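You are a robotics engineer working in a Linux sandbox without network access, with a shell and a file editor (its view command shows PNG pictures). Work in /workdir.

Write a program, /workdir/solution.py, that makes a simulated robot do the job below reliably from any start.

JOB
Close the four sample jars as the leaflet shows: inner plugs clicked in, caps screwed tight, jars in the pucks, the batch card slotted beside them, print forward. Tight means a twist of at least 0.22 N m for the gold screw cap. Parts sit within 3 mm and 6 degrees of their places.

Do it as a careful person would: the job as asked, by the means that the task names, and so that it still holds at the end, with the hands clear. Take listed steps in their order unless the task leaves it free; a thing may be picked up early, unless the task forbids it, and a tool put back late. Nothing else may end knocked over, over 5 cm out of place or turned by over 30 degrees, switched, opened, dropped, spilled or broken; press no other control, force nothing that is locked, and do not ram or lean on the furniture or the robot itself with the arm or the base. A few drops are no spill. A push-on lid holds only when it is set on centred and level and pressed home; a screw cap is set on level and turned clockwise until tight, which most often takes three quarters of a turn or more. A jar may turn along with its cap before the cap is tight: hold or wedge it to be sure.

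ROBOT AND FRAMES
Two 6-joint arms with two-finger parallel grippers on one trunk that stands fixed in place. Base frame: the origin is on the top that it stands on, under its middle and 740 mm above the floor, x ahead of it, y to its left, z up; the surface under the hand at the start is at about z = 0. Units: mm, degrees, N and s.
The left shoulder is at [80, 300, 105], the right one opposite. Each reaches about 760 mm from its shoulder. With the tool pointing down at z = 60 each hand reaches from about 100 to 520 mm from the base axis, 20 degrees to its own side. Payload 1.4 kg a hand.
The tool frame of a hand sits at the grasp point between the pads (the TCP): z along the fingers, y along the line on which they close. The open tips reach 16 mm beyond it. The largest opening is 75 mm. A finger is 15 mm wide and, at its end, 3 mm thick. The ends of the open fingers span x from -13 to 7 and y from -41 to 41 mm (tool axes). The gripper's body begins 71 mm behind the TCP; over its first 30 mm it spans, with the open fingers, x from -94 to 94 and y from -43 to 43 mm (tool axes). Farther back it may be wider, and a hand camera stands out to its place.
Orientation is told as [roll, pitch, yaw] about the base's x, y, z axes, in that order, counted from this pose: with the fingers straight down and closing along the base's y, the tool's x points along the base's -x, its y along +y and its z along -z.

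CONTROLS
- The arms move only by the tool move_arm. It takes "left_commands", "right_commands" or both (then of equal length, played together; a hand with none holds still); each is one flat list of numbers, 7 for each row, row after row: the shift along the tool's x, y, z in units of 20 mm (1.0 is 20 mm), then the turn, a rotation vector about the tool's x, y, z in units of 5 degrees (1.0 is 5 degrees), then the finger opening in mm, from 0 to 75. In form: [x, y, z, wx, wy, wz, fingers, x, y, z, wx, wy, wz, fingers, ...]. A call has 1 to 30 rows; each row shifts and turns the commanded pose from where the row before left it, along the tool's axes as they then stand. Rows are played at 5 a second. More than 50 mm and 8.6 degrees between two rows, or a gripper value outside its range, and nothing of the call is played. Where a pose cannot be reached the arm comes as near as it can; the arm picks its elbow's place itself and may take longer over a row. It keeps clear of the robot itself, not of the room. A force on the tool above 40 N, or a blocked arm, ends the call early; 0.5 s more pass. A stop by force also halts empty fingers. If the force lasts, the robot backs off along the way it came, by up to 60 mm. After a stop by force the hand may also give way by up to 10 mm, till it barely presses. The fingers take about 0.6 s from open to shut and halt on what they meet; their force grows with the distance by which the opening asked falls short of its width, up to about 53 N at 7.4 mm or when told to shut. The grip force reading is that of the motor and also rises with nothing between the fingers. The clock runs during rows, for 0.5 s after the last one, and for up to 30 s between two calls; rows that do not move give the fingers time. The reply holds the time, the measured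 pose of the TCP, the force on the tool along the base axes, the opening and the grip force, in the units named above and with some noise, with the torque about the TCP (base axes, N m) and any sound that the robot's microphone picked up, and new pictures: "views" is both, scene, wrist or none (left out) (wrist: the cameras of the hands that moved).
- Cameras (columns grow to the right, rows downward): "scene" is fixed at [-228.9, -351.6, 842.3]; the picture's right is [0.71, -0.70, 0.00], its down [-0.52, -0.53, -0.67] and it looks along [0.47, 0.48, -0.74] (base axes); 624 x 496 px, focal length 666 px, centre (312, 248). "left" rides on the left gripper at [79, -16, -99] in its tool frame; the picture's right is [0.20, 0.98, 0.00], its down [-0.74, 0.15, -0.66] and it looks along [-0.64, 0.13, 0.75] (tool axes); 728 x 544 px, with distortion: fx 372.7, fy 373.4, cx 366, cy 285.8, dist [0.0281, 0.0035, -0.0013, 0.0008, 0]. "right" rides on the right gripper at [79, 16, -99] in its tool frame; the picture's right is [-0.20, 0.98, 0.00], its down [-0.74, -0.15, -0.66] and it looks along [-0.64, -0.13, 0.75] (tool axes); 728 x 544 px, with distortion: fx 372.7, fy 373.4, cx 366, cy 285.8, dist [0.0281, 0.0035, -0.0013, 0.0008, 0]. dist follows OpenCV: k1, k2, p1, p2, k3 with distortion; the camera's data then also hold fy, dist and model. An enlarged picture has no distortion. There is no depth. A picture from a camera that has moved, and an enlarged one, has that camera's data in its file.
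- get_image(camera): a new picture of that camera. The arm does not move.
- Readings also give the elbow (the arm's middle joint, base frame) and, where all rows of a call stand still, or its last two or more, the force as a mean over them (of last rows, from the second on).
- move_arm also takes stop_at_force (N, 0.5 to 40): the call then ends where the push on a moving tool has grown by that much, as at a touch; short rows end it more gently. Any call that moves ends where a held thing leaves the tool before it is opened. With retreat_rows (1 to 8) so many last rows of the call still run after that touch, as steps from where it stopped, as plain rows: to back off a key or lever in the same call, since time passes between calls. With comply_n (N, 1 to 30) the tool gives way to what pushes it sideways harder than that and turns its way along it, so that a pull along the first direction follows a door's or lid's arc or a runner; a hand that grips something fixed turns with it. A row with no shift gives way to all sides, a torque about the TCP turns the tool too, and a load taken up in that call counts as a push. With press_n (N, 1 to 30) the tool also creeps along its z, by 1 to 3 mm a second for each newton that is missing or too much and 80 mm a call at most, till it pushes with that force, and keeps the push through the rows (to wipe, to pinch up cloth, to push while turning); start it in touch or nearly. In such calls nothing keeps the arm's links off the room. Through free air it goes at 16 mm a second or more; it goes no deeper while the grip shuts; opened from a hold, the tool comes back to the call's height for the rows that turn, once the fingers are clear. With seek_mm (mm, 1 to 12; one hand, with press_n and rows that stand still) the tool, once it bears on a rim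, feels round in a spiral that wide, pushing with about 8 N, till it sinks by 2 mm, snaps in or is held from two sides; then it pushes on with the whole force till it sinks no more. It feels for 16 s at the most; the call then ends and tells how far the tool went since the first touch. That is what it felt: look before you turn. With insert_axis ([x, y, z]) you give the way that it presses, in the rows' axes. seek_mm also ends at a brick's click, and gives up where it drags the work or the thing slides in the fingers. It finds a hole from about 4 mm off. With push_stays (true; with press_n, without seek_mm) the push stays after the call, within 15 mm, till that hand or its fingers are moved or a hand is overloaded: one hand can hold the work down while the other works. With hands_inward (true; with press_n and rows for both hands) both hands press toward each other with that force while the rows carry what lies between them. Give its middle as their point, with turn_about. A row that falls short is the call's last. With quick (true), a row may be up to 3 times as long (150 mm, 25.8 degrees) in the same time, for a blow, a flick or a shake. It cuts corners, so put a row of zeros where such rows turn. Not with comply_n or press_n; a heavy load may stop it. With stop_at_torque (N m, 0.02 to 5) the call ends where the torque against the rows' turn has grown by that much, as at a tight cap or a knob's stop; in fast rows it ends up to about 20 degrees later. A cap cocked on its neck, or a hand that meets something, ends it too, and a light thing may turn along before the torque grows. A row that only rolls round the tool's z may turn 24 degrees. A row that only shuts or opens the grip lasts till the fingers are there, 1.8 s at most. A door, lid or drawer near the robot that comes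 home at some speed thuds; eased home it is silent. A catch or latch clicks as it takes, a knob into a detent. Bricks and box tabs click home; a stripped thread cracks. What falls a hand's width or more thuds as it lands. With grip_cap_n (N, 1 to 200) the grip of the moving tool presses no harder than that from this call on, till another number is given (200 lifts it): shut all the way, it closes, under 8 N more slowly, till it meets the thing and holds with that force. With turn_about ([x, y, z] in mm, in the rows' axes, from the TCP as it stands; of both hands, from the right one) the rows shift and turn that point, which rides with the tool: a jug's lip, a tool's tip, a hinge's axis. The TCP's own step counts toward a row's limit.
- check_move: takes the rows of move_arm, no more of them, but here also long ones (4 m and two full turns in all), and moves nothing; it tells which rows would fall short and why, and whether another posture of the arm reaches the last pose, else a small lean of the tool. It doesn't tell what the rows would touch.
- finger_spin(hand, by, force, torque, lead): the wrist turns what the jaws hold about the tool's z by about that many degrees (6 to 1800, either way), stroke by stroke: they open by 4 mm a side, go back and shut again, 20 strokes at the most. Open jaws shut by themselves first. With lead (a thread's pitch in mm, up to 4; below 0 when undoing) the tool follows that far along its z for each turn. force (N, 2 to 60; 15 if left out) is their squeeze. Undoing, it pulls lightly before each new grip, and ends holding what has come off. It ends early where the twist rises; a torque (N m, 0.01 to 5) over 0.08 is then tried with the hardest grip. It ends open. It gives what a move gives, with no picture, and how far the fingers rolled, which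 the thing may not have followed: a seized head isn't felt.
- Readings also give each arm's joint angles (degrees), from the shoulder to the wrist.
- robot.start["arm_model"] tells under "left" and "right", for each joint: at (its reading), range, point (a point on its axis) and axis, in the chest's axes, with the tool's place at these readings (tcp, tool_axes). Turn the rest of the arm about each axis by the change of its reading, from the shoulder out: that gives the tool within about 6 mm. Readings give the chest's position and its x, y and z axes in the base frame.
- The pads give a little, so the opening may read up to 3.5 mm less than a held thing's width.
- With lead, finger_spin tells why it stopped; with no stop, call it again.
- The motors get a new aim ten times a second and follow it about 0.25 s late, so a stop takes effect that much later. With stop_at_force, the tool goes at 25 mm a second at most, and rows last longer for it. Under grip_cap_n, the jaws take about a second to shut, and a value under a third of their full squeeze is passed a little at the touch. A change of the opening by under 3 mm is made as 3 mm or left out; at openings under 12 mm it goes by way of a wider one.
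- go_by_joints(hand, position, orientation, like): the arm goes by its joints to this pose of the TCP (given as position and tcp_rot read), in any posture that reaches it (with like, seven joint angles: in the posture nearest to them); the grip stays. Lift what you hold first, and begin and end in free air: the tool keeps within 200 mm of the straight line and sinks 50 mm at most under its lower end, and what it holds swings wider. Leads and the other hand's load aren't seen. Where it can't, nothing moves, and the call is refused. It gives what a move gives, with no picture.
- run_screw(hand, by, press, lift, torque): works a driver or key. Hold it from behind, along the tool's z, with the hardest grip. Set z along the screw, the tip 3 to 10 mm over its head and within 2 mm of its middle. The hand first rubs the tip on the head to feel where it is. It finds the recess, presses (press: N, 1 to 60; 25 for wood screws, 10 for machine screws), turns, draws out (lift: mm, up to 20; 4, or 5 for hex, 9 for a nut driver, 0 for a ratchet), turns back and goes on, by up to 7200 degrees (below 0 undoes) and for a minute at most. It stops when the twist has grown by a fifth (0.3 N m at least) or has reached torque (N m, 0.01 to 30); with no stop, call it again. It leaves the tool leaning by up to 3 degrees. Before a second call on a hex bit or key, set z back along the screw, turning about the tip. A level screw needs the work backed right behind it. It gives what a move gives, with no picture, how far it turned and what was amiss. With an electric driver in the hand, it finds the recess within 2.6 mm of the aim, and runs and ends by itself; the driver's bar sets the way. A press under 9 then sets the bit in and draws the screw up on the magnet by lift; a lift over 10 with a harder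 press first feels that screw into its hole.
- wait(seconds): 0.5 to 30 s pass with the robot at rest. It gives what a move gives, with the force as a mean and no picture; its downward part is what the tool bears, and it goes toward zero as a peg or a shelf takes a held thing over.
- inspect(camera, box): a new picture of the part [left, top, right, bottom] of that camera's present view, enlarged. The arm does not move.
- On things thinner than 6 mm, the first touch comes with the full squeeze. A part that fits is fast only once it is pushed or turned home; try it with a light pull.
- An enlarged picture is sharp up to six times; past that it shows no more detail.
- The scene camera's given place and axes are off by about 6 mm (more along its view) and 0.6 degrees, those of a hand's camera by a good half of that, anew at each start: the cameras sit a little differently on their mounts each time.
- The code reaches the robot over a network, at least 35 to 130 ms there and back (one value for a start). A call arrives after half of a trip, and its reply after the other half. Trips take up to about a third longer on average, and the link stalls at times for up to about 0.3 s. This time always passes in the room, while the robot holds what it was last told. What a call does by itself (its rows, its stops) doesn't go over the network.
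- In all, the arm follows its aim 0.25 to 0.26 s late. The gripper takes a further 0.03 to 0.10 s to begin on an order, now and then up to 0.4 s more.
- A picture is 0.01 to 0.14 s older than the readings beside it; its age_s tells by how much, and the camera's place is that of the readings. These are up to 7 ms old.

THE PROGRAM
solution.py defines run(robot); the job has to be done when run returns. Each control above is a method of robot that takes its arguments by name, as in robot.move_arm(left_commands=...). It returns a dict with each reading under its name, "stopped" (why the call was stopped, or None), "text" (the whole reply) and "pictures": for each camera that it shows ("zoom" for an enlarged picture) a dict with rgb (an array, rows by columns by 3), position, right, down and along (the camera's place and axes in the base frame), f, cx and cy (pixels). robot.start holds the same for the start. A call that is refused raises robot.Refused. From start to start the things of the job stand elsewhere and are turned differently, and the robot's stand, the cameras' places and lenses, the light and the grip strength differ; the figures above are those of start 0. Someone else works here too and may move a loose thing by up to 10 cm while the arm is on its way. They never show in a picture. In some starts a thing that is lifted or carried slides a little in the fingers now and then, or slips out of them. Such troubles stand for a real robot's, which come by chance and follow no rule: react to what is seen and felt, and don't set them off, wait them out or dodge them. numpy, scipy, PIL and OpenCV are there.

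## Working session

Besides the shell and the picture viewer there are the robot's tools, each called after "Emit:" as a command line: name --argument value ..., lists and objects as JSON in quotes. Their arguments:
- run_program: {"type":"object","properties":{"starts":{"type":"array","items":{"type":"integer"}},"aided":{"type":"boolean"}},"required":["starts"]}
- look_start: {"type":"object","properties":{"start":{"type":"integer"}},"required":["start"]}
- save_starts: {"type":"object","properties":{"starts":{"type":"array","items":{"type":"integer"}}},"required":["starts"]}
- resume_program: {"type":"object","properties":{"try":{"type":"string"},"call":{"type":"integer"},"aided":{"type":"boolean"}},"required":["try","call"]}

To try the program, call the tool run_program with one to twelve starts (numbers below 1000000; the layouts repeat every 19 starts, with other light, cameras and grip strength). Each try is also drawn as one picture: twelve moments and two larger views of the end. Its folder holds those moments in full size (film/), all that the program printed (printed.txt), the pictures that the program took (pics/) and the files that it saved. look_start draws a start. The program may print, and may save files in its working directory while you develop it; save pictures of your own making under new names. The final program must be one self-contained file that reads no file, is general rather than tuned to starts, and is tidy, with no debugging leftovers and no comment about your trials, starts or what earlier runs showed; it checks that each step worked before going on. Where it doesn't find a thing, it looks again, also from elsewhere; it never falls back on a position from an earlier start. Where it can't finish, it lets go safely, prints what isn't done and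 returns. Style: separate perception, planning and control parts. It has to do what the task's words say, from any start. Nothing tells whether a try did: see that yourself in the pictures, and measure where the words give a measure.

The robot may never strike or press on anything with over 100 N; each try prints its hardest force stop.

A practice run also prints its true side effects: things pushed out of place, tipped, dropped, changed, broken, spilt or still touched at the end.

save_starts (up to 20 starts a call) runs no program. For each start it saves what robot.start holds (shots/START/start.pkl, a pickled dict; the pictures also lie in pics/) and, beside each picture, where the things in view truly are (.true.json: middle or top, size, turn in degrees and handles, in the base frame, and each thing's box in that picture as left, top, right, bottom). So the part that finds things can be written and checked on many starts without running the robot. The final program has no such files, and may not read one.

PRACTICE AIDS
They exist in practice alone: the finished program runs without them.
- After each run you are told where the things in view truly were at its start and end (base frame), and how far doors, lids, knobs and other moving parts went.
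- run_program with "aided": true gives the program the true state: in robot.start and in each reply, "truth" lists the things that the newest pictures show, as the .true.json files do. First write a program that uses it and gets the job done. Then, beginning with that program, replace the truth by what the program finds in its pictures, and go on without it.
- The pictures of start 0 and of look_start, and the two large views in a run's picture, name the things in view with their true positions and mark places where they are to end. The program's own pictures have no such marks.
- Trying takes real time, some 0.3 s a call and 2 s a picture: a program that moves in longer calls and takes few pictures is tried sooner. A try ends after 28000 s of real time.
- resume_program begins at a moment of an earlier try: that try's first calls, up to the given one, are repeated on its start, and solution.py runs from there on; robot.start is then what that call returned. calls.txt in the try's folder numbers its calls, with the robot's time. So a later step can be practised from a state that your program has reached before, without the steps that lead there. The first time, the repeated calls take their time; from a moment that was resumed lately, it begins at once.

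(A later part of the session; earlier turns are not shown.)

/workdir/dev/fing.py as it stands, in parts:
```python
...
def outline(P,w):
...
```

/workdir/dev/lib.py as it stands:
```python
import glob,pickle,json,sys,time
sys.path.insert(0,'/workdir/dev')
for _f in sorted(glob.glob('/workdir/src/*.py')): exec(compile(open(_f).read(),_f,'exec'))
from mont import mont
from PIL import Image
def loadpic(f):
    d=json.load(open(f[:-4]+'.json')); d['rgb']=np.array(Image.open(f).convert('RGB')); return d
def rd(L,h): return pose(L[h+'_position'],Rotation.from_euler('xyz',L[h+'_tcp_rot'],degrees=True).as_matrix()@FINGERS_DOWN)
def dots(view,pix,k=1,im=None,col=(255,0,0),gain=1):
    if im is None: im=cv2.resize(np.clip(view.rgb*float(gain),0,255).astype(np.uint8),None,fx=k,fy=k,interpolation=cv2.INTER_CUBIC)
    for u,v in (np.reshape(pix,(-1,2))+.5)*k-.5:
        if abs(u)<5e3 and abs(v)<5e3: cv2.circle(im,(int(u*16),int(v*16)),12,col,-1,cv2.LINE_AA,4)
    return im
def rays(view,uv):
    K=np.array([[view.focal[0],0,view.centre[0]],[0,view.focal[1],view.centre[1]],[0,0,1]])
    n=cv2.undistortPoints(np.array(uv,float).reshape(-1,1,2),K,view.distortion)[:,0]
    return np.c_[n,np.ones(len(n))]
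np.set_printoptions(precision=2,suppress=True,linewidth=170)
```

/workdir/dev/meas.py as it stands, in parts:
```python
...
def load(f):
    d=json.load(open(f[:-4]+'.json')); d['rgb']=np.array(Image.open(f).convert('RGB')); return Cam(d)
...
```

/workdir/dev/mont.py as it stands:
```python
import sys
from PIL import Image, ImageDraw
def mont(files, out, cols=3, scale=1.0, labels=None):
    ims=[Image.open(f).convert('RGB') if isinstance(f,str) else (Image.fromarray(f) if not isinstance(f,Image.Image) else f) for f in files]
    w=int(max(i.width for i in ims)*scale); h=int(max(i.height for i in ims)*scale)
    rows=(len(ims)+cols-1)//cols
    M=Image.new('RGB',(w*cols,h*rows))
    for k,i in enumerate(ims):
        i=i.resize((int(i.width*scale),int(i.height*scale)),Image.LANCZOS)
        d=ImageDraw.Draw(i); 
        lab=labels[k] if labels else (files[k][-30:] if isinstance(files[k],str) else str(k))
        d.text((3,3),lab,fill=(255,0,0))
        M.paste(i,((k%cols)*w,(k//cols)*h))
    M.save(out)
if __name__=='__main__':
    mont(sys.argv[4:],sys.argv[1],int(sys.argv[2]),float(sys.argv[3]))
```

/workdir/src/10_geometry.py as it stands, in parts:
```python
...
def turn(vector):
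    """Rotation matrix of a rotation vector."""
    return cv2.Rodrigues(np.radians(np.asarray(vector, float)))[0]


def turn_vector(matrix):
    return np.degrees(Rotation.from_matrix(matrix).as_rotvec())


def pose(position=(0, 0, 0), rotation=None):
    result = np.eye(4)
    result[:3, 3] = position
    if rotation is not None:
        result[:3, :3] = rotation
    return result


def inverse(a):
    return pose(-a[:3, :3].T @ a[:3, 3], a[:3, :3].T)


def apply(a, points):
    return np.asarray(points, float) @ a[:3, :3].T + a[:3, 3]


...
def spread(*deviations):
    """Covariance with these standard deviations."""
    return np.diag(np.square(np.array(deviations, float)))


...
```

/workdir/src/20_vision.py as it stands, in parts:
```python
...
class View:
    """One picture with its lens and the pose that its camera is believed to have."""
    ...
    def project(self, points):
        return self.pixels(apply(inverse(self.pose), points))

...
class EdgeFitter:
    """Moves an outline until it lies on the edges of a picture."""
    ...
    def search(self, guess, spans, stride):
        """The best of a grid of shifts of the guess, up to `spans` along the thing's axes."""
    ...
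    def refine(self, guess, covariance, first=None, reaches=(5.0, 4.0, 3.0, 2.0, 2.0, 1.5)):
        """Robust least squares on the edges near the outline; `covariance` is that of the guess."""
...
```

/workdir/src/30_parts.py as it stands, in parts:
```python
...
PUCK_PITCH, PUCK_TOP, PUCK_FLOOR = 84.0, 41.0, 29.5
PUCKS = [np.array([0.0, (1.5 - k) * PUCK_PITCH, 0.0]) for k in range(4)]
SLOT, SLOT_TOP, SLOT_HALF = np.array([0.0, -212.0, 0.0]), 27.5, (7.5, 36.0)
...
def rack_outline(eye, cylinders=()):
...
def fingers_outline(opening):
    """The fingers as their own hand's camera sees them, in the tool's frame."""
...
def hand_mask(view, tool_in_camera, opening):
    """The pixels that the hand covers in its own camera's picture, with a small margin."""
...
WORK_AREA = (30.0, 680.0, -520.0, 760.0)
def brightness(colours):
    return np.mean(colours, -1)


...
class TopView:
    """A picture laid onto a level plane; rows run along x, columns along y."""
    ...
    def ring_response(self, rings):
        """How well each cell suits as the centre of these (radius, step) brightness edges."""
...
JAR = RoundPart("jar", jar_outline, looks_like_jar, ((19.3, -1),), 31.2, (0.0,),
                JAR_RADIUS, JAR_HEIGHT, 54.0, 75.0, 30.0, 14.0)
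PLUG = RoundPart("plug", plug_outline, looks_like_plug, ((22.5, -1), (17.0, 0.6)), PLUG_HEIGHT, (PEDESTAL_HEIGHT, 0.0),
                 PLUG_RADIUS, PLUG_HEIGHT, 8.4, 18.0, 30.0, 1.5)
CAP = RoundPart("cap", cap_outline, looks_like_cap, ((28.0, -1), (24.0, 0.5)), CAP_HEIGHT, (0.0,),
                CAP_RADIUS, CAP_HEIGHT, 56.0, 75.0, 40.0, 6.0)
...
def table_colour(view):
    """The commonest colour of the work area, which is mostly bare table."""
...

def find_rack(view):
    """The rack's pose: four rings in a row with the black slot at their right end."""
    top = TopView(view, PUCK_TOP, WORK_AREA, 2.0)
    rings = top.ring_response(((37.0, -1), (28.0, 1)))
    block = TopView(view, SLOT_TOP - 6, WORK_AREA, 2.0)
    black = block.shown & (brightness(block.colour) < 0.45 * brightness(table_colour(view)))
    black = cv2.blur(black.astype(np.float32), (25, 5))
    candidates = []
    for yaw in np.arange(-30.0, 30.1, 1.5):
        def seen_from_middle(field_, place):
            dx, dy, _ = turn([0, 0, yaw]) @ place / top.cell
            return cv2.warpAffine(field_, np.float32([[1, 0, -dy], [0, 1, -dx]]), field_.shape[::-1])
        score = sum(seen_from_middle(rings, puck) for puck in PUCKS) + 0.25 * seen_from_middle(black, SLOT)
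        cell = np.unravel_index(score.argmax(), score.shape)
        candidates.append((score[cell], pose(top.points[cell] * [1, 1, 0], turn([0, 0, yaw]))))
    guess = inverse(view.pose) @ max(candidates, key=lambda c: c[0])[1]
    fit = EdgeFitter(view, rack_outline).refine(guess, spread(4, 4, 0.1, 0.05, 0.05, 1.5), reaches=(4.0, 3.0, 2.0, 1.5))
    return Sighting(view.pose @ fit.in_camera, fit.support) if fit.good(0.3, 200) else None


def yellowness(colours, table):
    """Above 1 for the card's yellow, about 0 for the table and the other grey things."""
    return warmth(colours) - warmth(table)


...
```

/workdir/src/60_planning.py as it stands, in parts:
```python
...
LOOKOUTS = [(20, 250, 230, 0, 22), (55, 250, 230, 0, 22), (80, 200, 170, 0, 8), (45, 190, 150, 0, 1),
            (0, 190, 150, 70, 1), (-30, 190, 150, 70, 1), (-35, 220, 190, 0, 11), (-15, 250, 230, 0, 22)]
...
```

Emit:
run_program --starts '[0,1,2,6,8,15]' --aided true

```text
start 0: the program ran to its end; ended at 40 s after 34 calls; force stops 0; side effects: none; picture: runs/006_start0/film.png
truly, at the start (base frame, mm): sample jar middle [252.0, 96.0, 21.0], turned 75.0 degrees; sample jar middle [336.0, 122.0, 21.0], turned -65.0 degrees; sample jar middle [164.0, 10.0, 21.0], turned 106.0 degrees; sample jar middle [281.0, -8.0, 21.0], turned -142.0 degrees; batch card middle [479.0, -231.0, 47.0], turned -121.0 degrees; white inner plug middle [252.0, 378.0, 24.0], turned -96.0 degrees; gold screw cap middle [120.0, -80.0, 11.0], turned 8.0 degrees; white inner plug middle [244.0, 312.0, 24.0], turned -96.0 degrees; gold screw cap middle [196.0, -183.0, 11.0], turned -4.0 degrees; white inner plug middle [317.0, 370.0, 24.0], turned -96.0 degrees; gold screw cap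 middle [353.0, -156.0, 11.0], turned -110.0 degrees; white inner plug middle [310.0, 305.0, 24.0], turned -96.0 degrees; gold screw cap middle [384.0, -259.0, 11.0], turned 74.0 degrees; card stand middle [479.0, -231.0, 14.0], turned -121.0 degrees; plug board middle [281.0, 341.0, 10.0], turned -96.0 degrees; leaflet middle [628.0, 124.0, 133.0], turned -95.0 degrees
truly, at the end (base frame, mm): sample jar middle [252.0, 96.0, 21.0], turned 75.0 degrees; sample jar middle [336.0, 122.0, 21.0], turned -65.0 degrees; sample jar middle [164.0, 10.0, 21.0], turned 106.0 degrees; sample jar middle [281.0, -8.0, 21.0], turned -142.0 degrees; batch card middle [479.0, -231.0, 47.0], turned -121.0 degrees; white inner plug middle [252.0, 378.0, 24.0], turned -96.0 degrees; gold screw cap middle [120.0, -80.0, 11.0], turned 8.0 degrees; white inner plug middle [244.0, 312.0, 24.0], turned -96.0 degrees; white inner plug middle [317.0, 370.0, 24.0], turned -96.0 degrees; white inner plug middle [310.0, 305.0, 24.0], turned -96.0 degrees; plug board middle [281.0, 341.0, 10.0], turned -96.0 degrees; card stand middle [479.0, -231.0, 14.0], turned -121.0 degrees
left True
right True
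left (20, 250, 230, 0, 22) 2.3 [-0.8 -0.3 -0.9  0.2 -0.1 -0.1] False 0.033
left (55, 250, 230, 0, 22) 4.1 [ 0.7  1.1 -0.2 -0.1 -0.2 -0.2] False 0.052
left (80, 200, 170, 0, 8) 5.8 [-1.9  1.9 -0.1 -0.  -0.3 -0.2] False 0.047
left (45, 190, 150, 0, 1) 7.6 [-0.2  0.3  0.3 -0.1 -0.4  0.2] False 0.042
left (0, 190, 150, 70, 1) 10.2 [-1.1 -0.1 -0.1 -0.2  0.1 -0.1] False 0.023
left (-30, 190, 150, 70, 1) 12.1 [ 0.8 -0.5  0.5  0.1  0.3  0.2] False 0.052
left (-35, 220, 190, 0, 11) 16.5 [ 1.1 -0.3 -0.2  0.   0.2  0.1] False 0.055
left (-15, 250, 230, 0, 22) 18.0 [ 3.  -0.7  1.6 -0.1  0.3 -0.1] False 0.027
right (20, 250, 230, 0, 22) 22.0 [-0.5 -1.2  0.6 -0.   0.1  0.2] False 0.038
right (55, 250, 230, 0, 22) 23.8 [ 1.   0.4 -0.8 -0.2 -0.2  0.2] False 0.029
right (80, 200, 170, 0, 8) 25.5 [-1.6 -1.7 -1.7  0.1 -0.3  0.1] False 0.041
right (45, 190, 150, 0, 1) 27.3 [-0.5  0.4  0.7  0.2 -0.5 -0.2] False 0.036
right (0, 190, 150, 70, 1) 30.0 [ 0.8 -0.9 -0.  -0.  -0.1 -0. ] False 0.051
right (-30, 190, 150, 70, 1) 31.6 [ 0.9  0.6 -0.4  0.1  0.2  0.1] False 0.046
right (-35, 220, 190, 0, 11) 36.2 [ 1.6 -0.7  1.   0.2  0.1 -0.1] False 0.025
right (-15, 250, 230, 0, 22) 37.7 [ 1.8 -0.4  2.2 -0.2  0.4 -0.1] False 0.054

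start 1: the program ran to its end; ended at 40 s after 34 calls; force stops 0; side effects: none; picture: runs/006_start1/film.png
truly, at the start (base frame, mm): sample jar middle [251.0, 345.0, 21.0], turned 159.0 degrees; sample jar middle [338.0, 294.0, 21.0], turned -155.0 degrees; sample jar middle [239.0, 227.0, 21.0], turned 94.0 degrees; sample jar middle [326.0, 185.0, 21.0], turned -49.0 degrees; batch card middle [495.0, -6.0, 47.0], turned -113.0 degrees; white inner plug middle [205.0, 538.0, 24.0], turned -67.0 degrees; gold screw cap middle [137.0, 192.0, 11.0], turned -159.0 degrees; white inner plug middle [231.0, 478.0, 24.0], turned -67.0 degrees; gold screw cap middle [135.0, -6.0, 11.0], turned 26.0 degrees; white inner plug middle [266.0, 564.0, 24.0], turned -67.0 degrees; gold screw cap middle [237.0, 78.0, 11.0], turned -146.0 degrees; white inner plug middle [292.0, 503.0, 24.0], turned -67.0 degrees; gold screw cap middle [352.0, 27.0, 11.0], turned -136.0 degrees; leaflet middle [662.0, 338.0, 133.0], turned -96.0 degrees; plug board middle [248.0, 521.0, 10.0], turned -67.0 degrees; card stand middle [495.0, -6.0, 14.0], turned -113.0 degrees
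truly, at the end (base frame, mm): sample jar middle [251.0, 345.0, 21.0], turned 159.0 degrees; sample jar middle [338.0, 294.0, 21.0], turned -155.0 degrees; batch card middle [495.0, -6.0, 47.0], turned -113.0 degrees; white inner plug middle [205.0, 538.0, 24.0], turned -67.0 degrees; gold screw cap middle [137.0, 192.0, 11.0], turned -159.0 degrees; white inner plug middle [231.0, 478.0, 24.0], turned -67.0 degrees; gold screw cap middle [135.0, -6.0, 11.0], turned 26.0 degrees; white inner plug middle [266.0, 564.0, 24.0], turned -67.0 degrees; white inner plug middle [292.0, 503.0, 24.0], turned -67.0 degrees; gold screw cap middle [352.0, 27.0, 11.0], turned -136.0 degrees; plug board middle [248.0, 521.0, 10.0], turned -67.0 degrees
left True
right True
left (20, 250, 230, 0, 22) 2.3 [-0.1 -0.2  0.5  0.2 -0.1  0.2] False 0.017
left (55, 250, 230, 0, 22) 4.2 [ 1.9  0.6 -0.4  0.1 -0.1  0.1] False 0.015
left (80, 200, 170, 0, 8) 5.8 [ 0.7  0.5 -0.3 -0.2 -0.3 -0. ] False 0.017
left (45, 190, 150, 0, 1) 7.7 [ 0.6 -0.3 -0.8 -0.1 -0.4 -0. ] False 0.038
left (0, 190, 150, 70, 1) 10.3 [-0.3  0.8 -0.2 -0.2 -0.  -0. ] False 0.023
left (-30, 190, 150, 70, 1) 12.2 [ 0.4  0.3  0.2 -0.3  0.1  0.1] False 0.035
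left (-35, 220, 190, 0, 11) 16.9 [ 0.6  0.1  0.7 -0.1  0.1  0.1] False 0.024
left (-15, 250, 230, 0, 22) 18.4 [ 0.7 -0.7  1.6  0.1  0.2  0.1] False 0.046
right (20, 250, 230, 0, 22) 22.4 [-0.1  0.2  0.6  0.1  0.4 -0. ] False 0.021
right (55, 250, 230, 0, 22) 24.3 [ 0.7 -0.  -0.1 -0.2 -0.2 -0. ] False 0.022
right (80, 200, 170, 0, 8) 25.9 [-0.7 -0.6 -0.   0.1 -0.3  0.1] False 0.034
right (45, 190, 150, 0, 1) 27.8 [-0.7 -0.4 -0.9  0.1 -0.5  0. ] False 0.035
right (0, 190, 150, 70, 1) 30.5 [ 0.1 -0.7 -0.2  0.1 -0.  -0.1] False 0.03
right (-30, 190, 150, 70, 1) 32.1 [ 0.1  1.3 -0.3  0.1  0.1 -0.1] False 0.022
right (-35, 220, 190, 0, 11) 36.6 [ 2.1  0.2  0.7 -0.2  0.2 -0.4] False 0.046
right (-15, 250, 230, 0, 22) 38.0 [ 1.8 -0.1  1.7 -0.1  0.5 -0.1] False 0.024

start 2: the program ran to its end; ended at 40 s after 34 calls; force stops 0; side effects: none; picture: runs/006_start2/film.png
truly, at the start (base frame, mm): sample jar middle [216.0, 106.0, 21.0], turned -51.0 degrees; sample jar middle [311.0, 50.0, 21.0], turned 144.0 degrees; sample jar middle [167.0, -12.0, 21.0], turned 117.0 degrees; sample jar middle [277.0, -41.0, 21.0], turned 13.0 degrees; batch card middle [516.0, -274.0, 47.0], turned -67.0 degrees; white inner plug middle [197.0, 266.0, 24.0], turned -90.0 degrees; gold screw cap middle [132.0, -141.0, 11.0], turned 79.0 degrees; white inner plug middle [197.0, 200.0, 24.0], turned -90.0 degrees; gold screw cap middle [165.0, -323.0, 11.0], turned -157.0 degrees; white inner plug middle [263.0, 266.0, 24.0], turned -90.0 degrees; gold screw cap middle [315.0, -196.0, 11.0], turned -86.0 degrees; white inner plug middle [263.0, 200.0, 24.0], turned -90.0 degrees; gold screw cap middle [214.0, -207.0, 11.0], turned -88.0 degrees; card stand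 middle [516.0, -274.0, 14.0], turned -67.0 degrees; plug board middle [230.0, 233.0, 10.0], turned -90.0 degrees; leaflet middle [632.0, 48.0, 133.0], turned -81.0 degrees
truly, at the end (base frame, mm): sample jar middle [216.0, 106.0, 21.0], turned -51.0 degrees; sample jar middle [311.0, 50.0, 21.0], turned 144.0 degrees; sample jar middle [167.0, -12.0, 21.0], turned 117.0 degrees; sample jar middle [277.0, -41.0, 21.0], turned 13.0 degrees; batch card middle [516.0, -274.0, 47.0], turned -67.0 degrees; gold screw cap middle [132.0, -141.0, 11.0], turned 79.0 degrees; white inner plug middle [197.0, 200.0, 24.0], turned -90.0 degrees; gold screw cap middle [165.0, -323.0, 11.0], turned -157.0 degrees; white inner plug middle [263.0, 266.0, 24.0], turned -90.0 degrees; gold screw cap middle [315.0, -196.0, 11.0], turned -86.0 degrees; gold screw cap middle [214.0, -207.0, 11.0], turned -88.0 degrees; plug board middle [230.0, 233.0, 10.0], turned -90.0 degrees; card stand middle [516.0, -274.0, 14.0], turned -67.0 degrees
left True
right True
left (20, 250, 230, 0, 22) 2.3 [ 1.3  0.3  0.2 -0.2  0.3 -0.3] False 0.014
left (55, 250, 230, 0, 22) 4.2 [-0.4  0.7 -0.6 -0.1 -0.4 -0.3] False 0.02
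left (80, 200, 170, 0, 8) 5.9 [-0.3  0.3 -1.  -0.1 -0.3 -0.4] False 0.015
left (45, 190, 150, 0, 1) 7.8 [0.9 0.6 1.6 0.1 0.1 0.4] False 0.03
left (0, 190, 150, 70, 1) 10.5 [-0.5  1.  -0.3  0.   0.1  0.1] False 0.035
left (-30, 190, 150, 70, 1) 12.4 [-0.2  1.2 -0.7 -0.2 -0.   0.5] False 0.017
left (-35, 220, 190, 0, 11) 16.9 [ 0.4  0.8 -0.1 -0.1 -0.1  0.3] False 0.04
left (-15, 250, 230, 0, 22) 18.4 [ 0.7 -0.  -0.1 -0.1  0.2 -0.4] False 0.035
right (20, 250, 230, 0, 22) 22.3 [-1.1  0.4  0.4 -0.1 -0.2  0.1] False 0.041
right (55, 250, 230, 0, 22) 24.2 [ 0.5 -1.2 -0.1 -0.3  0.2 -0.2] False 0.046
right (80, 200, 170, 0, 8) 25.9 [-1.1 -2.  -0.6 -0.2 -0.2 -0. ] False 0.028
right (45, 190, 150, 0, 1) 27.8 [-0.4 -0.8 -0.7 -0.  -0.1 -0. ] False 0.023
right (0, 190, 150, 70, 1) 30.6 [-1.  -0.8 -0.5  0.3  0.   0.2] False 0.018
right (-30, 190, 150, 70, 1) 32.5 [-0.9  0.7 -0.7 -0.1 -0.   0.6] False 0.033
right (-35, 220, 190, 0, 11) 36.8 [ 0.7  0.8  0.1 -0.   0.1 -0.2] False 0.023
right (-15, 250, 230, 0, 22) 38.3 [ 0.  -0.4  1.3 -0.1  0.4 -0.3] False 0.027

start 6: the program ran to its end; ended at 38 s after 34 calls; force stops 0; side effects: none; picture: runs/006_start6/film.png
truly, at the start (base frame, mm): sample jar middle [197.0, 430.0, 21.0], turned -33.0 degrees; sample jar middle [347.0, 325.0, 21.0], turned 60.0 degrees; sample jar middle [167.0, 280.0, 21.0], turned -165.0 degrees; sample jar middle [302.0, 211.0, 21.0], turned -10.0 degrees; batch card middle [429.0, -45.0, 47.0], turned -80.0 degrees; white inner plug middle [297.0, 617.0, 24.0], turned -110.0 degrees; gold screw cap middle [123.0, 176.0, 11.0], turned 46.0 degrees; white inner plug middle [275.0, 554.0, 24.0], turned -110.0 degrees; gold screw cap middle [213.0, -1.0, 11.0], turned -84.0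 degrees; white inner plug middle [360.0, 594.0, 24.0], turned -110.0 degrees; gold screw cap middle [229.0, 133.0, 11.0], turned -86.0 degrees; white inner plug middle [337.0, 532.0, 24.0], turned -110.0 degrees; gold screw cap middle [312.0, 20.0, 11.0], turned -120.0 degrees; leaflet middle [640.0, 380.0, 133.0], turned -96.0 degrees; card stand middle [429.0, -45.0, 14.0], turned -80.0 degrees; plug board middle [316.0, 575.0, 10.0], turned -110.0 degrees
truly, at the end (base frame, mm): sample jar middle [197.0, 430.0, 21.0], turned -33.0 degrees; sample jar middle [347.0, 325.0, 21.0], turned 60.0 degrees; sample jar middle [167.0, 280.0, 21.0], turned -165.0 degrees; sample jar middle [302.0, 211.0, 21.0], turned -10.0 degrees; batch card middle [429.0, -45.0, 47.0], turned -80.0 degrees; white inner plug middle [297.0, 617.0, 24.0], turned -110.0 degrees; gold screw cap middle [123.0, 176.0, 11.0], turned 46.0 degrees; white inner plug middle [275.0, 554.0, 24.0], turned -110.0 degrees; gold screw cap middle [213.0, -1.0, 11.0], turned -84.0 degrees; white inner plug middle [360.0, 594.0, 24.0], turned -110.0 degrees; gold screw cap middle [229.0, 133.0, 11.0], turned -86.0 degrees; white inner plug middle [337.0, 532.0, 24.0], turned -110.0 degrees; gold screw cap middle [312.0, 20.0, 11.0], turned -120.0 degrees; plug board middle [316.0, 575.0, 10.0], turned -110.0 degrees; leaflet middle [640.0, 380.0, 133.0], turned -96.0 degrees
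left True
right True
left (20, 250, 230, 0, 22) 2.1 [ 1.9 -1.7  1.2 -0.   0.2 -0.3] False 0.028
left (55, 250, 230, 0, 22) 4.0 [-0.6 -0.1 -1.  -0.  -0.2 -0.3] False 0.033
left (80, 200, 170, 0, 8) 5.7 [ 0.   1.9 -1.3 -0.2 -0.2 -0.2] False 0.04
left (45, 190, 150, 0, 1) 7.6 [-0.9 -1.1 -2.4  0.  -0.3  0.1] False 0.044
left (0, 190, 150, 70, 1) 10.3 [-0.7  0.9  0.9  0.1  0.4 -0.2] False 0.04
left (-30, 190, 150, 70, 1) 12.2 [-0.2  0.   1.1 -0.2 -0.   0.1] False 0.044
left (-35, 220, 190, 0, 11) 16.7 [1.  1.5 1.1 0.1 0.  0.3] False 0.024
left (-15, 250, 230, 0, 22) 18.1 [ 4.8  0.6  1.4 -0.1  0.3  0.1] False 0.031
right (20, 250, 230, 0, 22) 21.8 [-3.8  0.4  0.  -0.1 -0.3  0.3] False 0.026
right (55, 250, 230, 0, 22) 23.7 [ 1.   0.7  1.1  0.1  0.2 -0.3] False 0.034
right (80, 200, 170, 0, 8) 25.4 [-2.3 -2.  -1.1  0.4 -0.3  0. ] False 0.027
right (45, 190, 150, 0, 1) 27.2 [-0.6  0.4 -1.6 -0.1 -0.3 -0. ] False 0.035
right (0, 190, 150, 70, 1) 29.9 [-0.9 -0.1 -2.1  0.2 -0.2 -0.1] False 0.034
right (-30, 190, 150, 70, 1) 31.8 [-1.7  2.5 -1.7  0.2  0.2  0.8] False 0.042
right (-35, 220, 190, 0, 11) 34.6 [ 3.3  0.3  0.2  0.   0.1 -0.3] False 0.028
right (-15, 250, 230, 0, 22) 36.1 [ 2.1  0.6  2.2 -0.1  0.3 -0.2] False 0.025

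start 8: the program ran to its end; ended at 41 s after 34 calls; force stops 0; side effects: none; picture: runs/006_start8/film.png
truly, at the start (base frame, mm): sample jar middle [121.0, 81.0, 21.0], turned -60.0 degrees; sample jar middle [240.0, 110.0, 21.0], turned -93.0 degrees; sample jar middle [112.0, -8.0, 21.0], turned -103.0 degrees; sample jar middle [226.0, -71.0, 21.0], turned 3.0 degrees; batch card middle [384.0, -273.0, 47.0], turned -69.0 degrees; white inner plug middle [200.0, 343.0, 24.0], turned -103.0 degrees; gold screw cap middle [75.0, -136.0, 11.0], turned -92.0 degrees; white inner plug middle [185.0, 279.0, 24.0], turned -103.0 degrees; gold screw cap middle [151.0, -327.0, 11.0], turned 88.0 degrees; white inner plug middle [264.0, 329.0, 24.0], turned -103.0 degrees; gold screw cap middle [228.0, -165.0, 11.0], turned -88.0 degrees; white inner plug middle [250.0, 264.0, 24.0], turned -103.0 degrees; gold screw cap middle [237.0, -312.0, 11.0], turned 169.0 degrees; card stand middle [384.0, -273.0, 14.0], turned -69.0 degrees; plug board middle [225.0, 304.0, 10.0], turned -103.0 degrees; leaflet middle [570.0, 114.0, 133.0], turned -82.0 degrees
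truly, at the end (base frame, mm): sample jar middle [226.0, -71.0, 21.0], turned 3.0 degrees; white inner plug middle [200.0, 343.0, 24.0], turned -103.0 degrees; gold screw cap middle [75.0, -136.0, 11.0], turned -92.0 degrees; white inner plug middle [185.0, 279.0, 24.0], turned -103.0 degrees; gold screw cap middle [151.0, -327.0, 11.0], turned 88.0 degrees; white inner plug middle [264.0, 329.0, 24.0], turned -103.0 degrees; gold screw cap middle [228.0, -165.0, 11.0], turned -88.0 degrees; white inner plug middle [250.0, 264.0, 24.0], turned -103.0 degrees; gold screw cap middle [237.0, -312.0, 11.0], turned 169.0 degrees; plug board middle [225.0, 304.0, 10.0], turned -103.0 degrees; card stand middle [384.0, -273.0, 14.0], turned -69.0 degrees
left True
right True
left (20, 250, 230, 0, 22) 2.3 [ 0.6  0.4 -0.6 -0.   0.3 -0.3] False 0.042
left (55, 250, 230, 0, 22) 4.2 [ 1.5  1.4  1.1 -0.1  0.3 -0.5] False 0.014
left (80, 200, 170, 0, 8) 5.9 [ 0.3  1.1 -0.7  0.  -0.  -0.6] False 0.03
left (45, 190, 150, 0, 1) 7.8 [ 0.1 -0.6 -2.7 -0.1 -0.4  0.1] False 0.045
left (0, 190, 150, 70, 1) 10.5 [-1.3  1.9 -0.3 -0.4 -0.   0.1] False 0.015
left (-30, 190, 150, 70, 1) 12.5 [-0.3  1.3 -0.5 -0.3 -0.   0.3] False 0.021
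left (-35, 220, 190, 0, 11) 17.1 [ 0.8 -0.4  1.2  0.1  0.3  0.6] False 0.039
left (-15, 250, 230, 0, 22) 18.6 [ 1.8  1.1  1.9  0.1  0.2 -0.3] False 0.026
right (20, 250, 230, 0, 22) 22.5 [-1.4 -2.3  0.1 -0.1  0.3  0.2] False 0.034
right (55, 250, 230, 0, 22) 24.4 [-1.1 -0.9 -0.4  0.   0.1  0.4] False 0.029
right (80, 200, 170, 0, 8) 26.1 [-2.4 -1.6  0.8  0.  -0.   0.2] False 0.021
right (45, 190, 150, 0, 1) 28.1 [ 0.3  0.6  0.1 -0.  -0.1 -0.1] False 0.037
right (0, 190, 150, 70, 1) 30.9 [-0.9 -0.1 -0.6  0.2  0.2  0.2] False 0.037
right (-30, 190, 150, 70, 1) 32.8 [-0.6 -0.1 -0.5 -0.1  0.3 -0.1] False 0.042
right (-35, 220, 190, 0, 11) 37.3 [ 1.   0.1  0.2 -0.   0.  -0.2] False 0.018
right (-15, 250, 230, 0, 22) 39.0 [ 0.9  0.1  0.2 -0.1  0.4  0.3] False 0.034

start 15: the program ran to its end; ended at 40 s after 34 calls; force stops 0; side effects: none; picture: runs/006_start15/film.png
truly, at the start (base frame, mm): sample jar middle [245.0, 99.0, 21.0], turned -82.0 degrees; sample jar middle [169.0, 66.0, 21.0], turned -171.0 degrees; batch card middle [481.0, -341.0, 47.0], turned -74.0 degrees; white inner plug middle [253.0, 308.0, 24.0], turned -89.0 degrees; gold screw cap middle [178.0, -104.0, 11.0], turned -68.0 degrees; white inner plug middle [254.0, 242.0, 24.0], turned -89.0 degrees; gold screw cap middle [265.0, -375.0, 11.0], turned -152.0 degrees; white inner plug middle [319.0, 309.0, 24.0], turned -89.0 degrees; gold screw cap middle [280.0, -182.0, 11.0], turned -67.0 degrees; white inner plug middle [320.0, 243.0, 24.0], turned -89.0 degrees; gold screw cap middle [378.0, -315.0, 11.0], turned -92.0 degrees; card stand middle [481.0, -341.0, 14.0], turned -74.0 degrees; plug board middle [287.0, 276.0, 10.0], turned -89.0 degrees; leaflet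 middle [617.0, 83.0, 133.0], turned -80.0 degrees; red tote middle [700.0, 520.0, 45.0], turned -86.0 degrees
truly, at the end (base frame, mm): sample jar middle [245.0, 99.0, 21.0], turned -82.0 degrees; sample jar middle [308.0, 0.0, 21.0], turned 57.0 degrees; sample jar middle [169.0, 66.0, 21.0], turned -171.0 degrees; batch card middle [481.0, -341.0, 47.0], turned -74.0 degrees; white inner plug middle [253.0, 308.0, 24.0], turned -89.0 degrees; gold screw cap middle [178.0, -104.0, 11.0], turned -68.0 degrees; white inner plug middle [254.0, 242.0, 24.0], turned -89.0 degrees; gold screw cap middle [265.0, -375.0, 11.0], turned -152.0 degrees; white inner plug middle [319.0, 309.0, 24.0], turned -89.0 degrees; gold screw cap middle [280.0, -182.0, 11.0], turned -67.0 degrees; white inner plug middle [320.0, 243.0, 24.0], turned -89.0 degrees; gold screw cap middle [378.0, -315.0, 11.0], turned -92.0 degrees; plug board middle [287.0, 276.0, 10.0], turned -89.0 degrees; card stand middle [481.0, -341.0, 14.0], turned -74.0 degrees
left True
right True
left (20, 250, 230, 0, 22) 2.4 [-1.  -1.2  2.9  0.   0.2 -0.2] False 0.02
left (55, 250, 230, 0, 22) 4.2 [-0.1 -1.4 -0.3 -0.   0.2 -0.1] False 0.039
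left (80, 200, 170, 0, 8) 6.0 [-1.9 -0.2 -0.6  0.1 -0.2 -0.2] False 0.036
left (45, 190, 150, 0, 1) 7.9 [-0.4  0.7 -1.   0.2  0.1  0.2] False 0.023
left (0, 190, 150, 70, 1) 10.6 [ 0.2  0.7 -1.  -0.2 -0.1 -0. ] False 0.018
left (-30, 190, 150, 70, 1) 12.3 [ 0.4 -1.1  1.1 -0.2  0.1  0.1] False 0.038
left (-35, 220, 190, 0, 11) 16.8 [ 0.7 -0.   0.5  0.1  0.1  0.3] False 0.02
left (-15, 250, 230, 0, 22) 18.3 [ 0.9  1.   1.   0.   0.4 -0.2] False 0.027
right (20, 250, 230, 0, 22) 22.2 [ 0.5  0.9  2.3 -0.1  0.4  0.1] False 0.023
right (55, 250, 230, 0, 22) 24.1 [-0.4  1.1  1.8  0.  -0.   0.3] False 0.043
right (80, 200, 170, 0, 8) 25.8 [-1.8 -1.3  1.4  0.1 -0.1  0.4] False 0.04
right (45, 190, 150, 0, 1) 27.7 [-0.4  2.  -0.4  0.1 -0.4 -0.5] False 0.036
right (0, 190, 150, 70, 1) 30.4 [-0.   0.2  1.1  0.3  0.2 -0. ] False 0.031
right (-30, 190, 150, 70, 1) 32.4 [-0.4  0.7  1.6  0.1 -0.  -0.1] False 0.027
right (-35, 220, 190, 0, 11) 36.9 [ 1.1 -0.2  1.6 -0.1  0.2 -0.4] False 0.029
right (-15, 250, 230, 0, 22) 38.4 [ 0.1  0.8  1.7 -0.2  0.4  0.2] False 0.04
```

```bash
cd /workdir; ls runs; cat runs/*_start8/printed.txt | cut -c1-220 | head -60
```

```text
002_start14
003_start0
004_start14
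005_start14
006_start0
006_start1
006_start15
006_start2
006_start6
006_start8
left True
right True
left (20, 250, 230, 0, 22) 2.3 [ 0.6  0.4 -0.6 -0.   0.3 -0.3] False 0.042
left (55, 250, 230, 0, 22) 4.2 [ 1.5  1.4  1.1 -0.1  0.3 -0.5] False 0.014
left (80, 200, 170, 0, 8) 5.9 [ 0.3  1.1 -0.7  0.  -0.  -0.6] False 0.03
left (45, 190, 150, 0, 1) 7.8 [ 0.1 -0.6 -2.7 -0.1 -0.4  0.1] False 0.045
left (0, 190, 150, 70, 1) 10.5 [-1.3  1.9 -0.3 -0.4 -0.   0.1] False 0.015
left (-30, 190, 150, 70, 1) 12.5 [-0.3  1.3 -0.5 -0.3 -0.   0.3] False 0.021
left (-35, 220, 190, 0, 11) 17.1 [ 0.8 -0.4  1.2  0.1  0.3  0.6] False 0.039
left (-15, 250, 230, 0, 22) 18.6 [ 1.8  1.1  1.9  0.1  0.2 -0.3] False 0.026
right (20, 250, 230, 0, 22) 22.5 [-1.4 -2.3  0.1 -0.1  0.3  0.2] False 0.034
right (55, 250, 230, 0, 22) 24.4 [-1.1 -0.9 -0.4  0.   0.1  0.4] False 0.029
right (80, 200, 170, 0, 8) 26.1 [-2.4 -1.6  0.8  0.  -0.   0.2] False 0.021
right (45, 190, 150, 0, 1) 28.1 [ 0.3  0.6  0.1 -0.  -0.1 -0.1] False 0.037
right (0, 190, 150, 70, 1) 30.9 [-0.9 -0.1 -0.6  0.2  0.2  0.2] False 0.037
right (-30, 190, 150, 70, 1) 32.8 [-0.6 -0.1 -0.5 -0.1  0.3 -0.1] False 0.042
right (-35, 220, 190, 0, 11) 37.3 [ 1.   0.1  0.2 -0.   0.  -0.2] False 0.018
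right (-15, 250, 230, 0, 22) 39.0 [ 0.9  0.1  0.2 -0.1  0.4  0.3] False 0.034
```

```bash
cd /workdir
python3 dev/mont.py v/a.png 4 0.5 $(ls runs/006_start8/pics/*.png | grep -v 000_)
```

```text
(no output)
```

View /workdir/v/a.png

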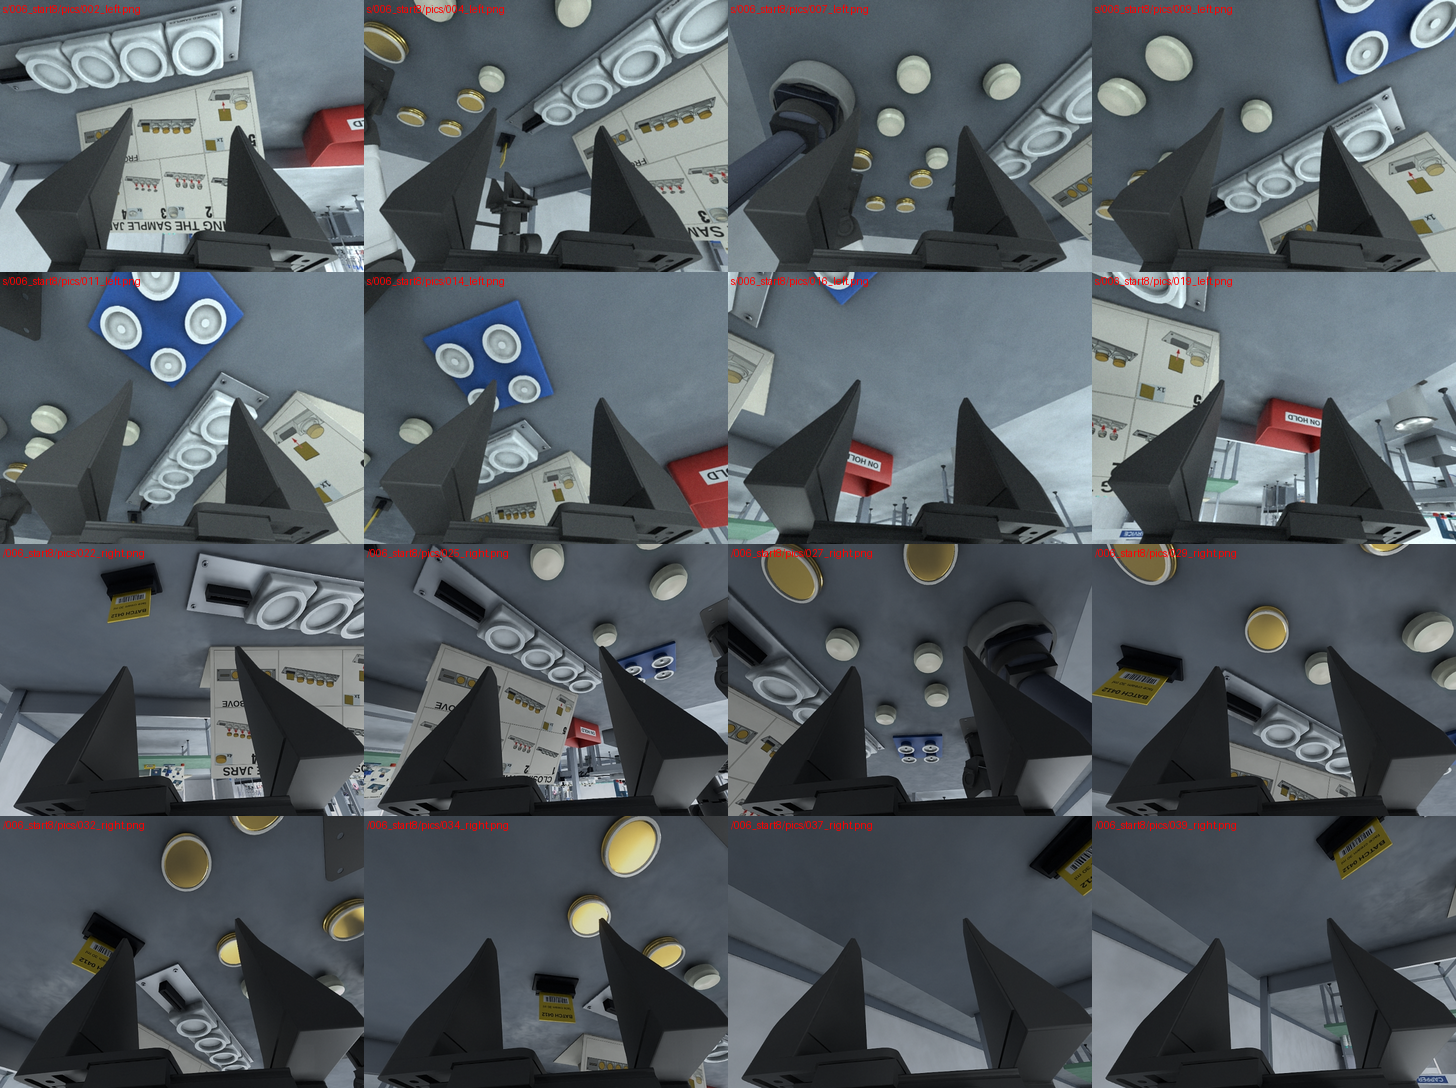

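```bash
cd /workdir && python3 - <<'E'
import re
p='src/30_parts.py'; s=open(p).read()
old=s[s.index("def find_rack(view):"):s.index("def yellowness")]
new='''def find_rack(view):
    """The rack's rough pose: four rings in a row with the black slot at their right end."""
    top = TopView(view, PUCK_TOP, WORK_AREA, 2.0)
    rings = maximum_filter(top.ring_response(((37.0, -1), (28.0, 1))), 3)
    block = TopView(view, SLOT_TOP - 6, WORK_AREA, 2.0)
    black = block.shown & (brightness(block.colour) < 0.45 * brightness(table_colour(view)))
    black = cv2.blur(black.astype(np.float32), (25, 5))
    candidates = []
    for yaw in np.arange(-30.0, 30.1, 1.5):
        def seen_from_middle(field_, place):
            dx, dy, _ = turn([0, 0, yaw]) @ place / top.cell
            return cv2.warpAffine(field_, np.float32([[1, 0, -dy], [0, 1, -dx]]), field_.shape[::-1])
        score = sum(seen_from_middle(rings, puck) for puck in PUCKS) + 0.25 * seen_from_middle(black, SLOT)
        cell = np.unravel_index(score.argmax(), score.shape)
        candidates.append((score[cell], pose(top.points[cell] * [1, 1, 0], turn([0, 0, yaw]))))
    rack = max(candidates, key=lambda c: c[0])[1]
    cells = np.round((apply(rack, PUCKS + [SLOT])[:, :2] - WORK_AREA[::2]) / top.cell).astype(int)
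    cells = np.clip(cells, 0, np.array(rings.shape) - 1)
    pucks_seen = sum(rings[tuple(cell)] > 0.15 for cell in cells[:4])
    return rack if pucks_seen == 4 or (pucks_seen == 3 and black[tuple(cells[4])] > 0.5) else None


'''
s=s.replace(old,new); open(p,'w').write(s)
E
cat > dev/t_rack.py <<'E'
exec(open('dev/lib.py').read())
for d in sorted(glob.glob('runs/006_*')):
    st,log=pickle.load(open(d+'/log.pkl','rb')); M={}
    for h in('left','right'):
        v=View(st['pictures'][h]); T=inverse(v.told_pose)@rd(st,h); o=fingers_outline(st[h+'_width']); F=EdgeFitter(v,lambda e:o)
        M[h]=F.refine(T,spread(4,4,4,.3,.3,.3),first=F.search(T,(9,9,9),1.0)).in_camera
    print(d)
    for h,lk,L,pic,tr in log:
        v=View(pic); v.pose=rd(L,h)@inverse(M[h]); v.hidden=hand_mask(v,M[h],L[h+'_width'])
        r=find_rack(v)
        if r is None: continue
        F=EdgeFitter(v,rack_outline); g=inverse(v.pose)@r
        f=F.refine(g,spread(6,6,15,3,3,3),first=F.search(g,(6,6,6),1.5)); P=v.pose@f.in_camera
        print(' ',h,lk,r[:2,3],P[:3,3],turn_vector(P[:3,:3]),round(f.support,2),f.count)
E
python3 dev/t_rack.py
```

```text
runs/006_start0
  left (20, 250, 230, 0, 22) [416. 150.] [421.71 146.03  -3.41] [ 1.87  0.04 -1.59] 0.88 731
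  left (55, 250, 230, 0, 22) [436. 140.] [432.12 140.77   4.77] [ 0.87 -1.04 -1.4 ] 0.91 568
  left (45, 190, 150, 0, 1) [424. 138.] [425.53 137.54   0.85] [ 1.14 -0.21 -2.13] 0.91 537
  left (0, 190, 150, 70, 1) [408. 154.] [405.81 153.73   1.89] [ 3.13  2.05 -0.82] 0.61 366
  right (20, 250, 230, 0, 22) [400. 146.] [398.65 149.16   0.81] [1.06 1.83 2.53] 0.9 455
  right (55, 250, 230, 0, 22) [394. 140.] [401.3  148.32  -7.66] [0.55 2.36 2.66] 0.78 645
runs/006_start1
  left (20, 250, 230, 0, 22) [414. 340.] [417.59 340.88  -4.99] [ 0.01  1.43 -0.08] 0.9 587
  left (-15, 250, 230, 0, 22) [410. 338.] [417.32 336.73  -4.56] [-0.38  1.4  -0.05] 0.87 603
  right (55, 250, 230, 0, 22) [430. 342.] [430.74 339.09   1.56] [-0.42 -1.42  0.29] 0.69 427
runs/006_start15
  left (20, 250, 230, 0, 22) [438.  30.] [431.71  36.28   9.97] [-0.61 -1.91  0.66] 0.86 707
  left (55, 250, 230, 0, 22) [436.  24.] [424.91  25.87  12.36] [-2.21 -1.31  0.69] 0.86 684
  right (55, 250, 230, 0, 22) [420.  54.] [410.39  52.9    6.38] [ 3.54  2.22 -3.02] 0.8 664
runs/006_start2
  left (55, 250, 230, 0, 22) [446. -14.] [442.8  -18.98   5.04] [-0.02 -5.47 -7.72] 0.35 285
  right (20, 250, 230, 0, 22) [398.  26.] [406.18  33.58  -9.24] [-0.53 -3.24  0.19] 0.53 409
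runs/006_start6
  left (20, 250, 230, 0, 22) [414. 334.] [419.83 334.62  -5.47] [-0.69  1.37 -1.71] 0.92 646
  left (-30, 190, 150, 70, 1) [414. 330.] [418.4  328.48  -2.59] [-1.77  1.13 -1.19] 0.9 492
  left (-15, 250, 230, 0, 22) [414. 330.] [417.35 330.54  -2.47] [-0.97  0.94 -1.98] 0.84 587
runs/006_start8
  left (55, 250, 230, 0, 22) [366.  76.] [363.78  75.27   2.74] [-3.42  0.54  2.23] 0.89 668
  left (45, 190, 150, 0, 1) [374.  86.] [370.79  86.41   4.06] [-2.51 -0.19  3.08] 0.88 537
  right (55, 250, 230, 0, 22) [378. 110.] [373.75 106.09   8.02] [ 1.35 -1.42 -0.6 ] 0.43 352
```

```bash
cd /workdir && cat > /tmp/t.py <<'E'
exec(open('dev/lib.py').read())
ims=[]
for d in ('runs/006_start2',):
    st,log=pickle.load(open(d+'/log.pkl','rb')); M={}
    for h in('left','right'):
        v=View(st['pictures'][h]); T=inverse(v.told_pose)@rd(st,h); o=fingers_outline(st[h+'_width']); F=EdgeFitter(v,lambda e:o)
        M[h]=F.refine(T,spread(4,4,4,.3,.3,.3),first=F.search(T,(9,9,9),1.0)).in_camera
    for h,lk,L,pic,tr in [log[i] for i in (0,1,3,8,9,11)]:
        v=View(pic); v.pose=rd(L,h)@inverse(M[h]); v.hidden=hand_mask(v,M[h],L[h+'_width'])
        im=v.rgb.copy()
        for t in tr:
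            k={'sample jar':JAR,'white inner plug':PLUG,'gold screw cap':CAP}.get(t['name'])
            if k: P=pose([*t['centre'][:2],t['foot_top_z'][0]]); dots(v,v.project(apply(P,k.outline(v.pose[:3,3]-P[:3,3]).points)),im=im)
        r=find_rack(v)
        if r is not None:
            F=EdgeFitter(v,rack_outline); g=inverse(v.pose)@r
            f=F.refine(g,spread(6,6,15,3,3,3),first=F.search(g,(6,6,6),1.5)); P=v.pose@f.in_camera
            dots(v,v.project(apply(P,rack_outline(v.pose[:3,3]-P[:3,3]).points)),im=im,col=(0,255,0))
        ims.append(im)
mont(ims,'v/a.png',3,.7)
E
python3 /tmp/t.py
```

```text
(no output)
```

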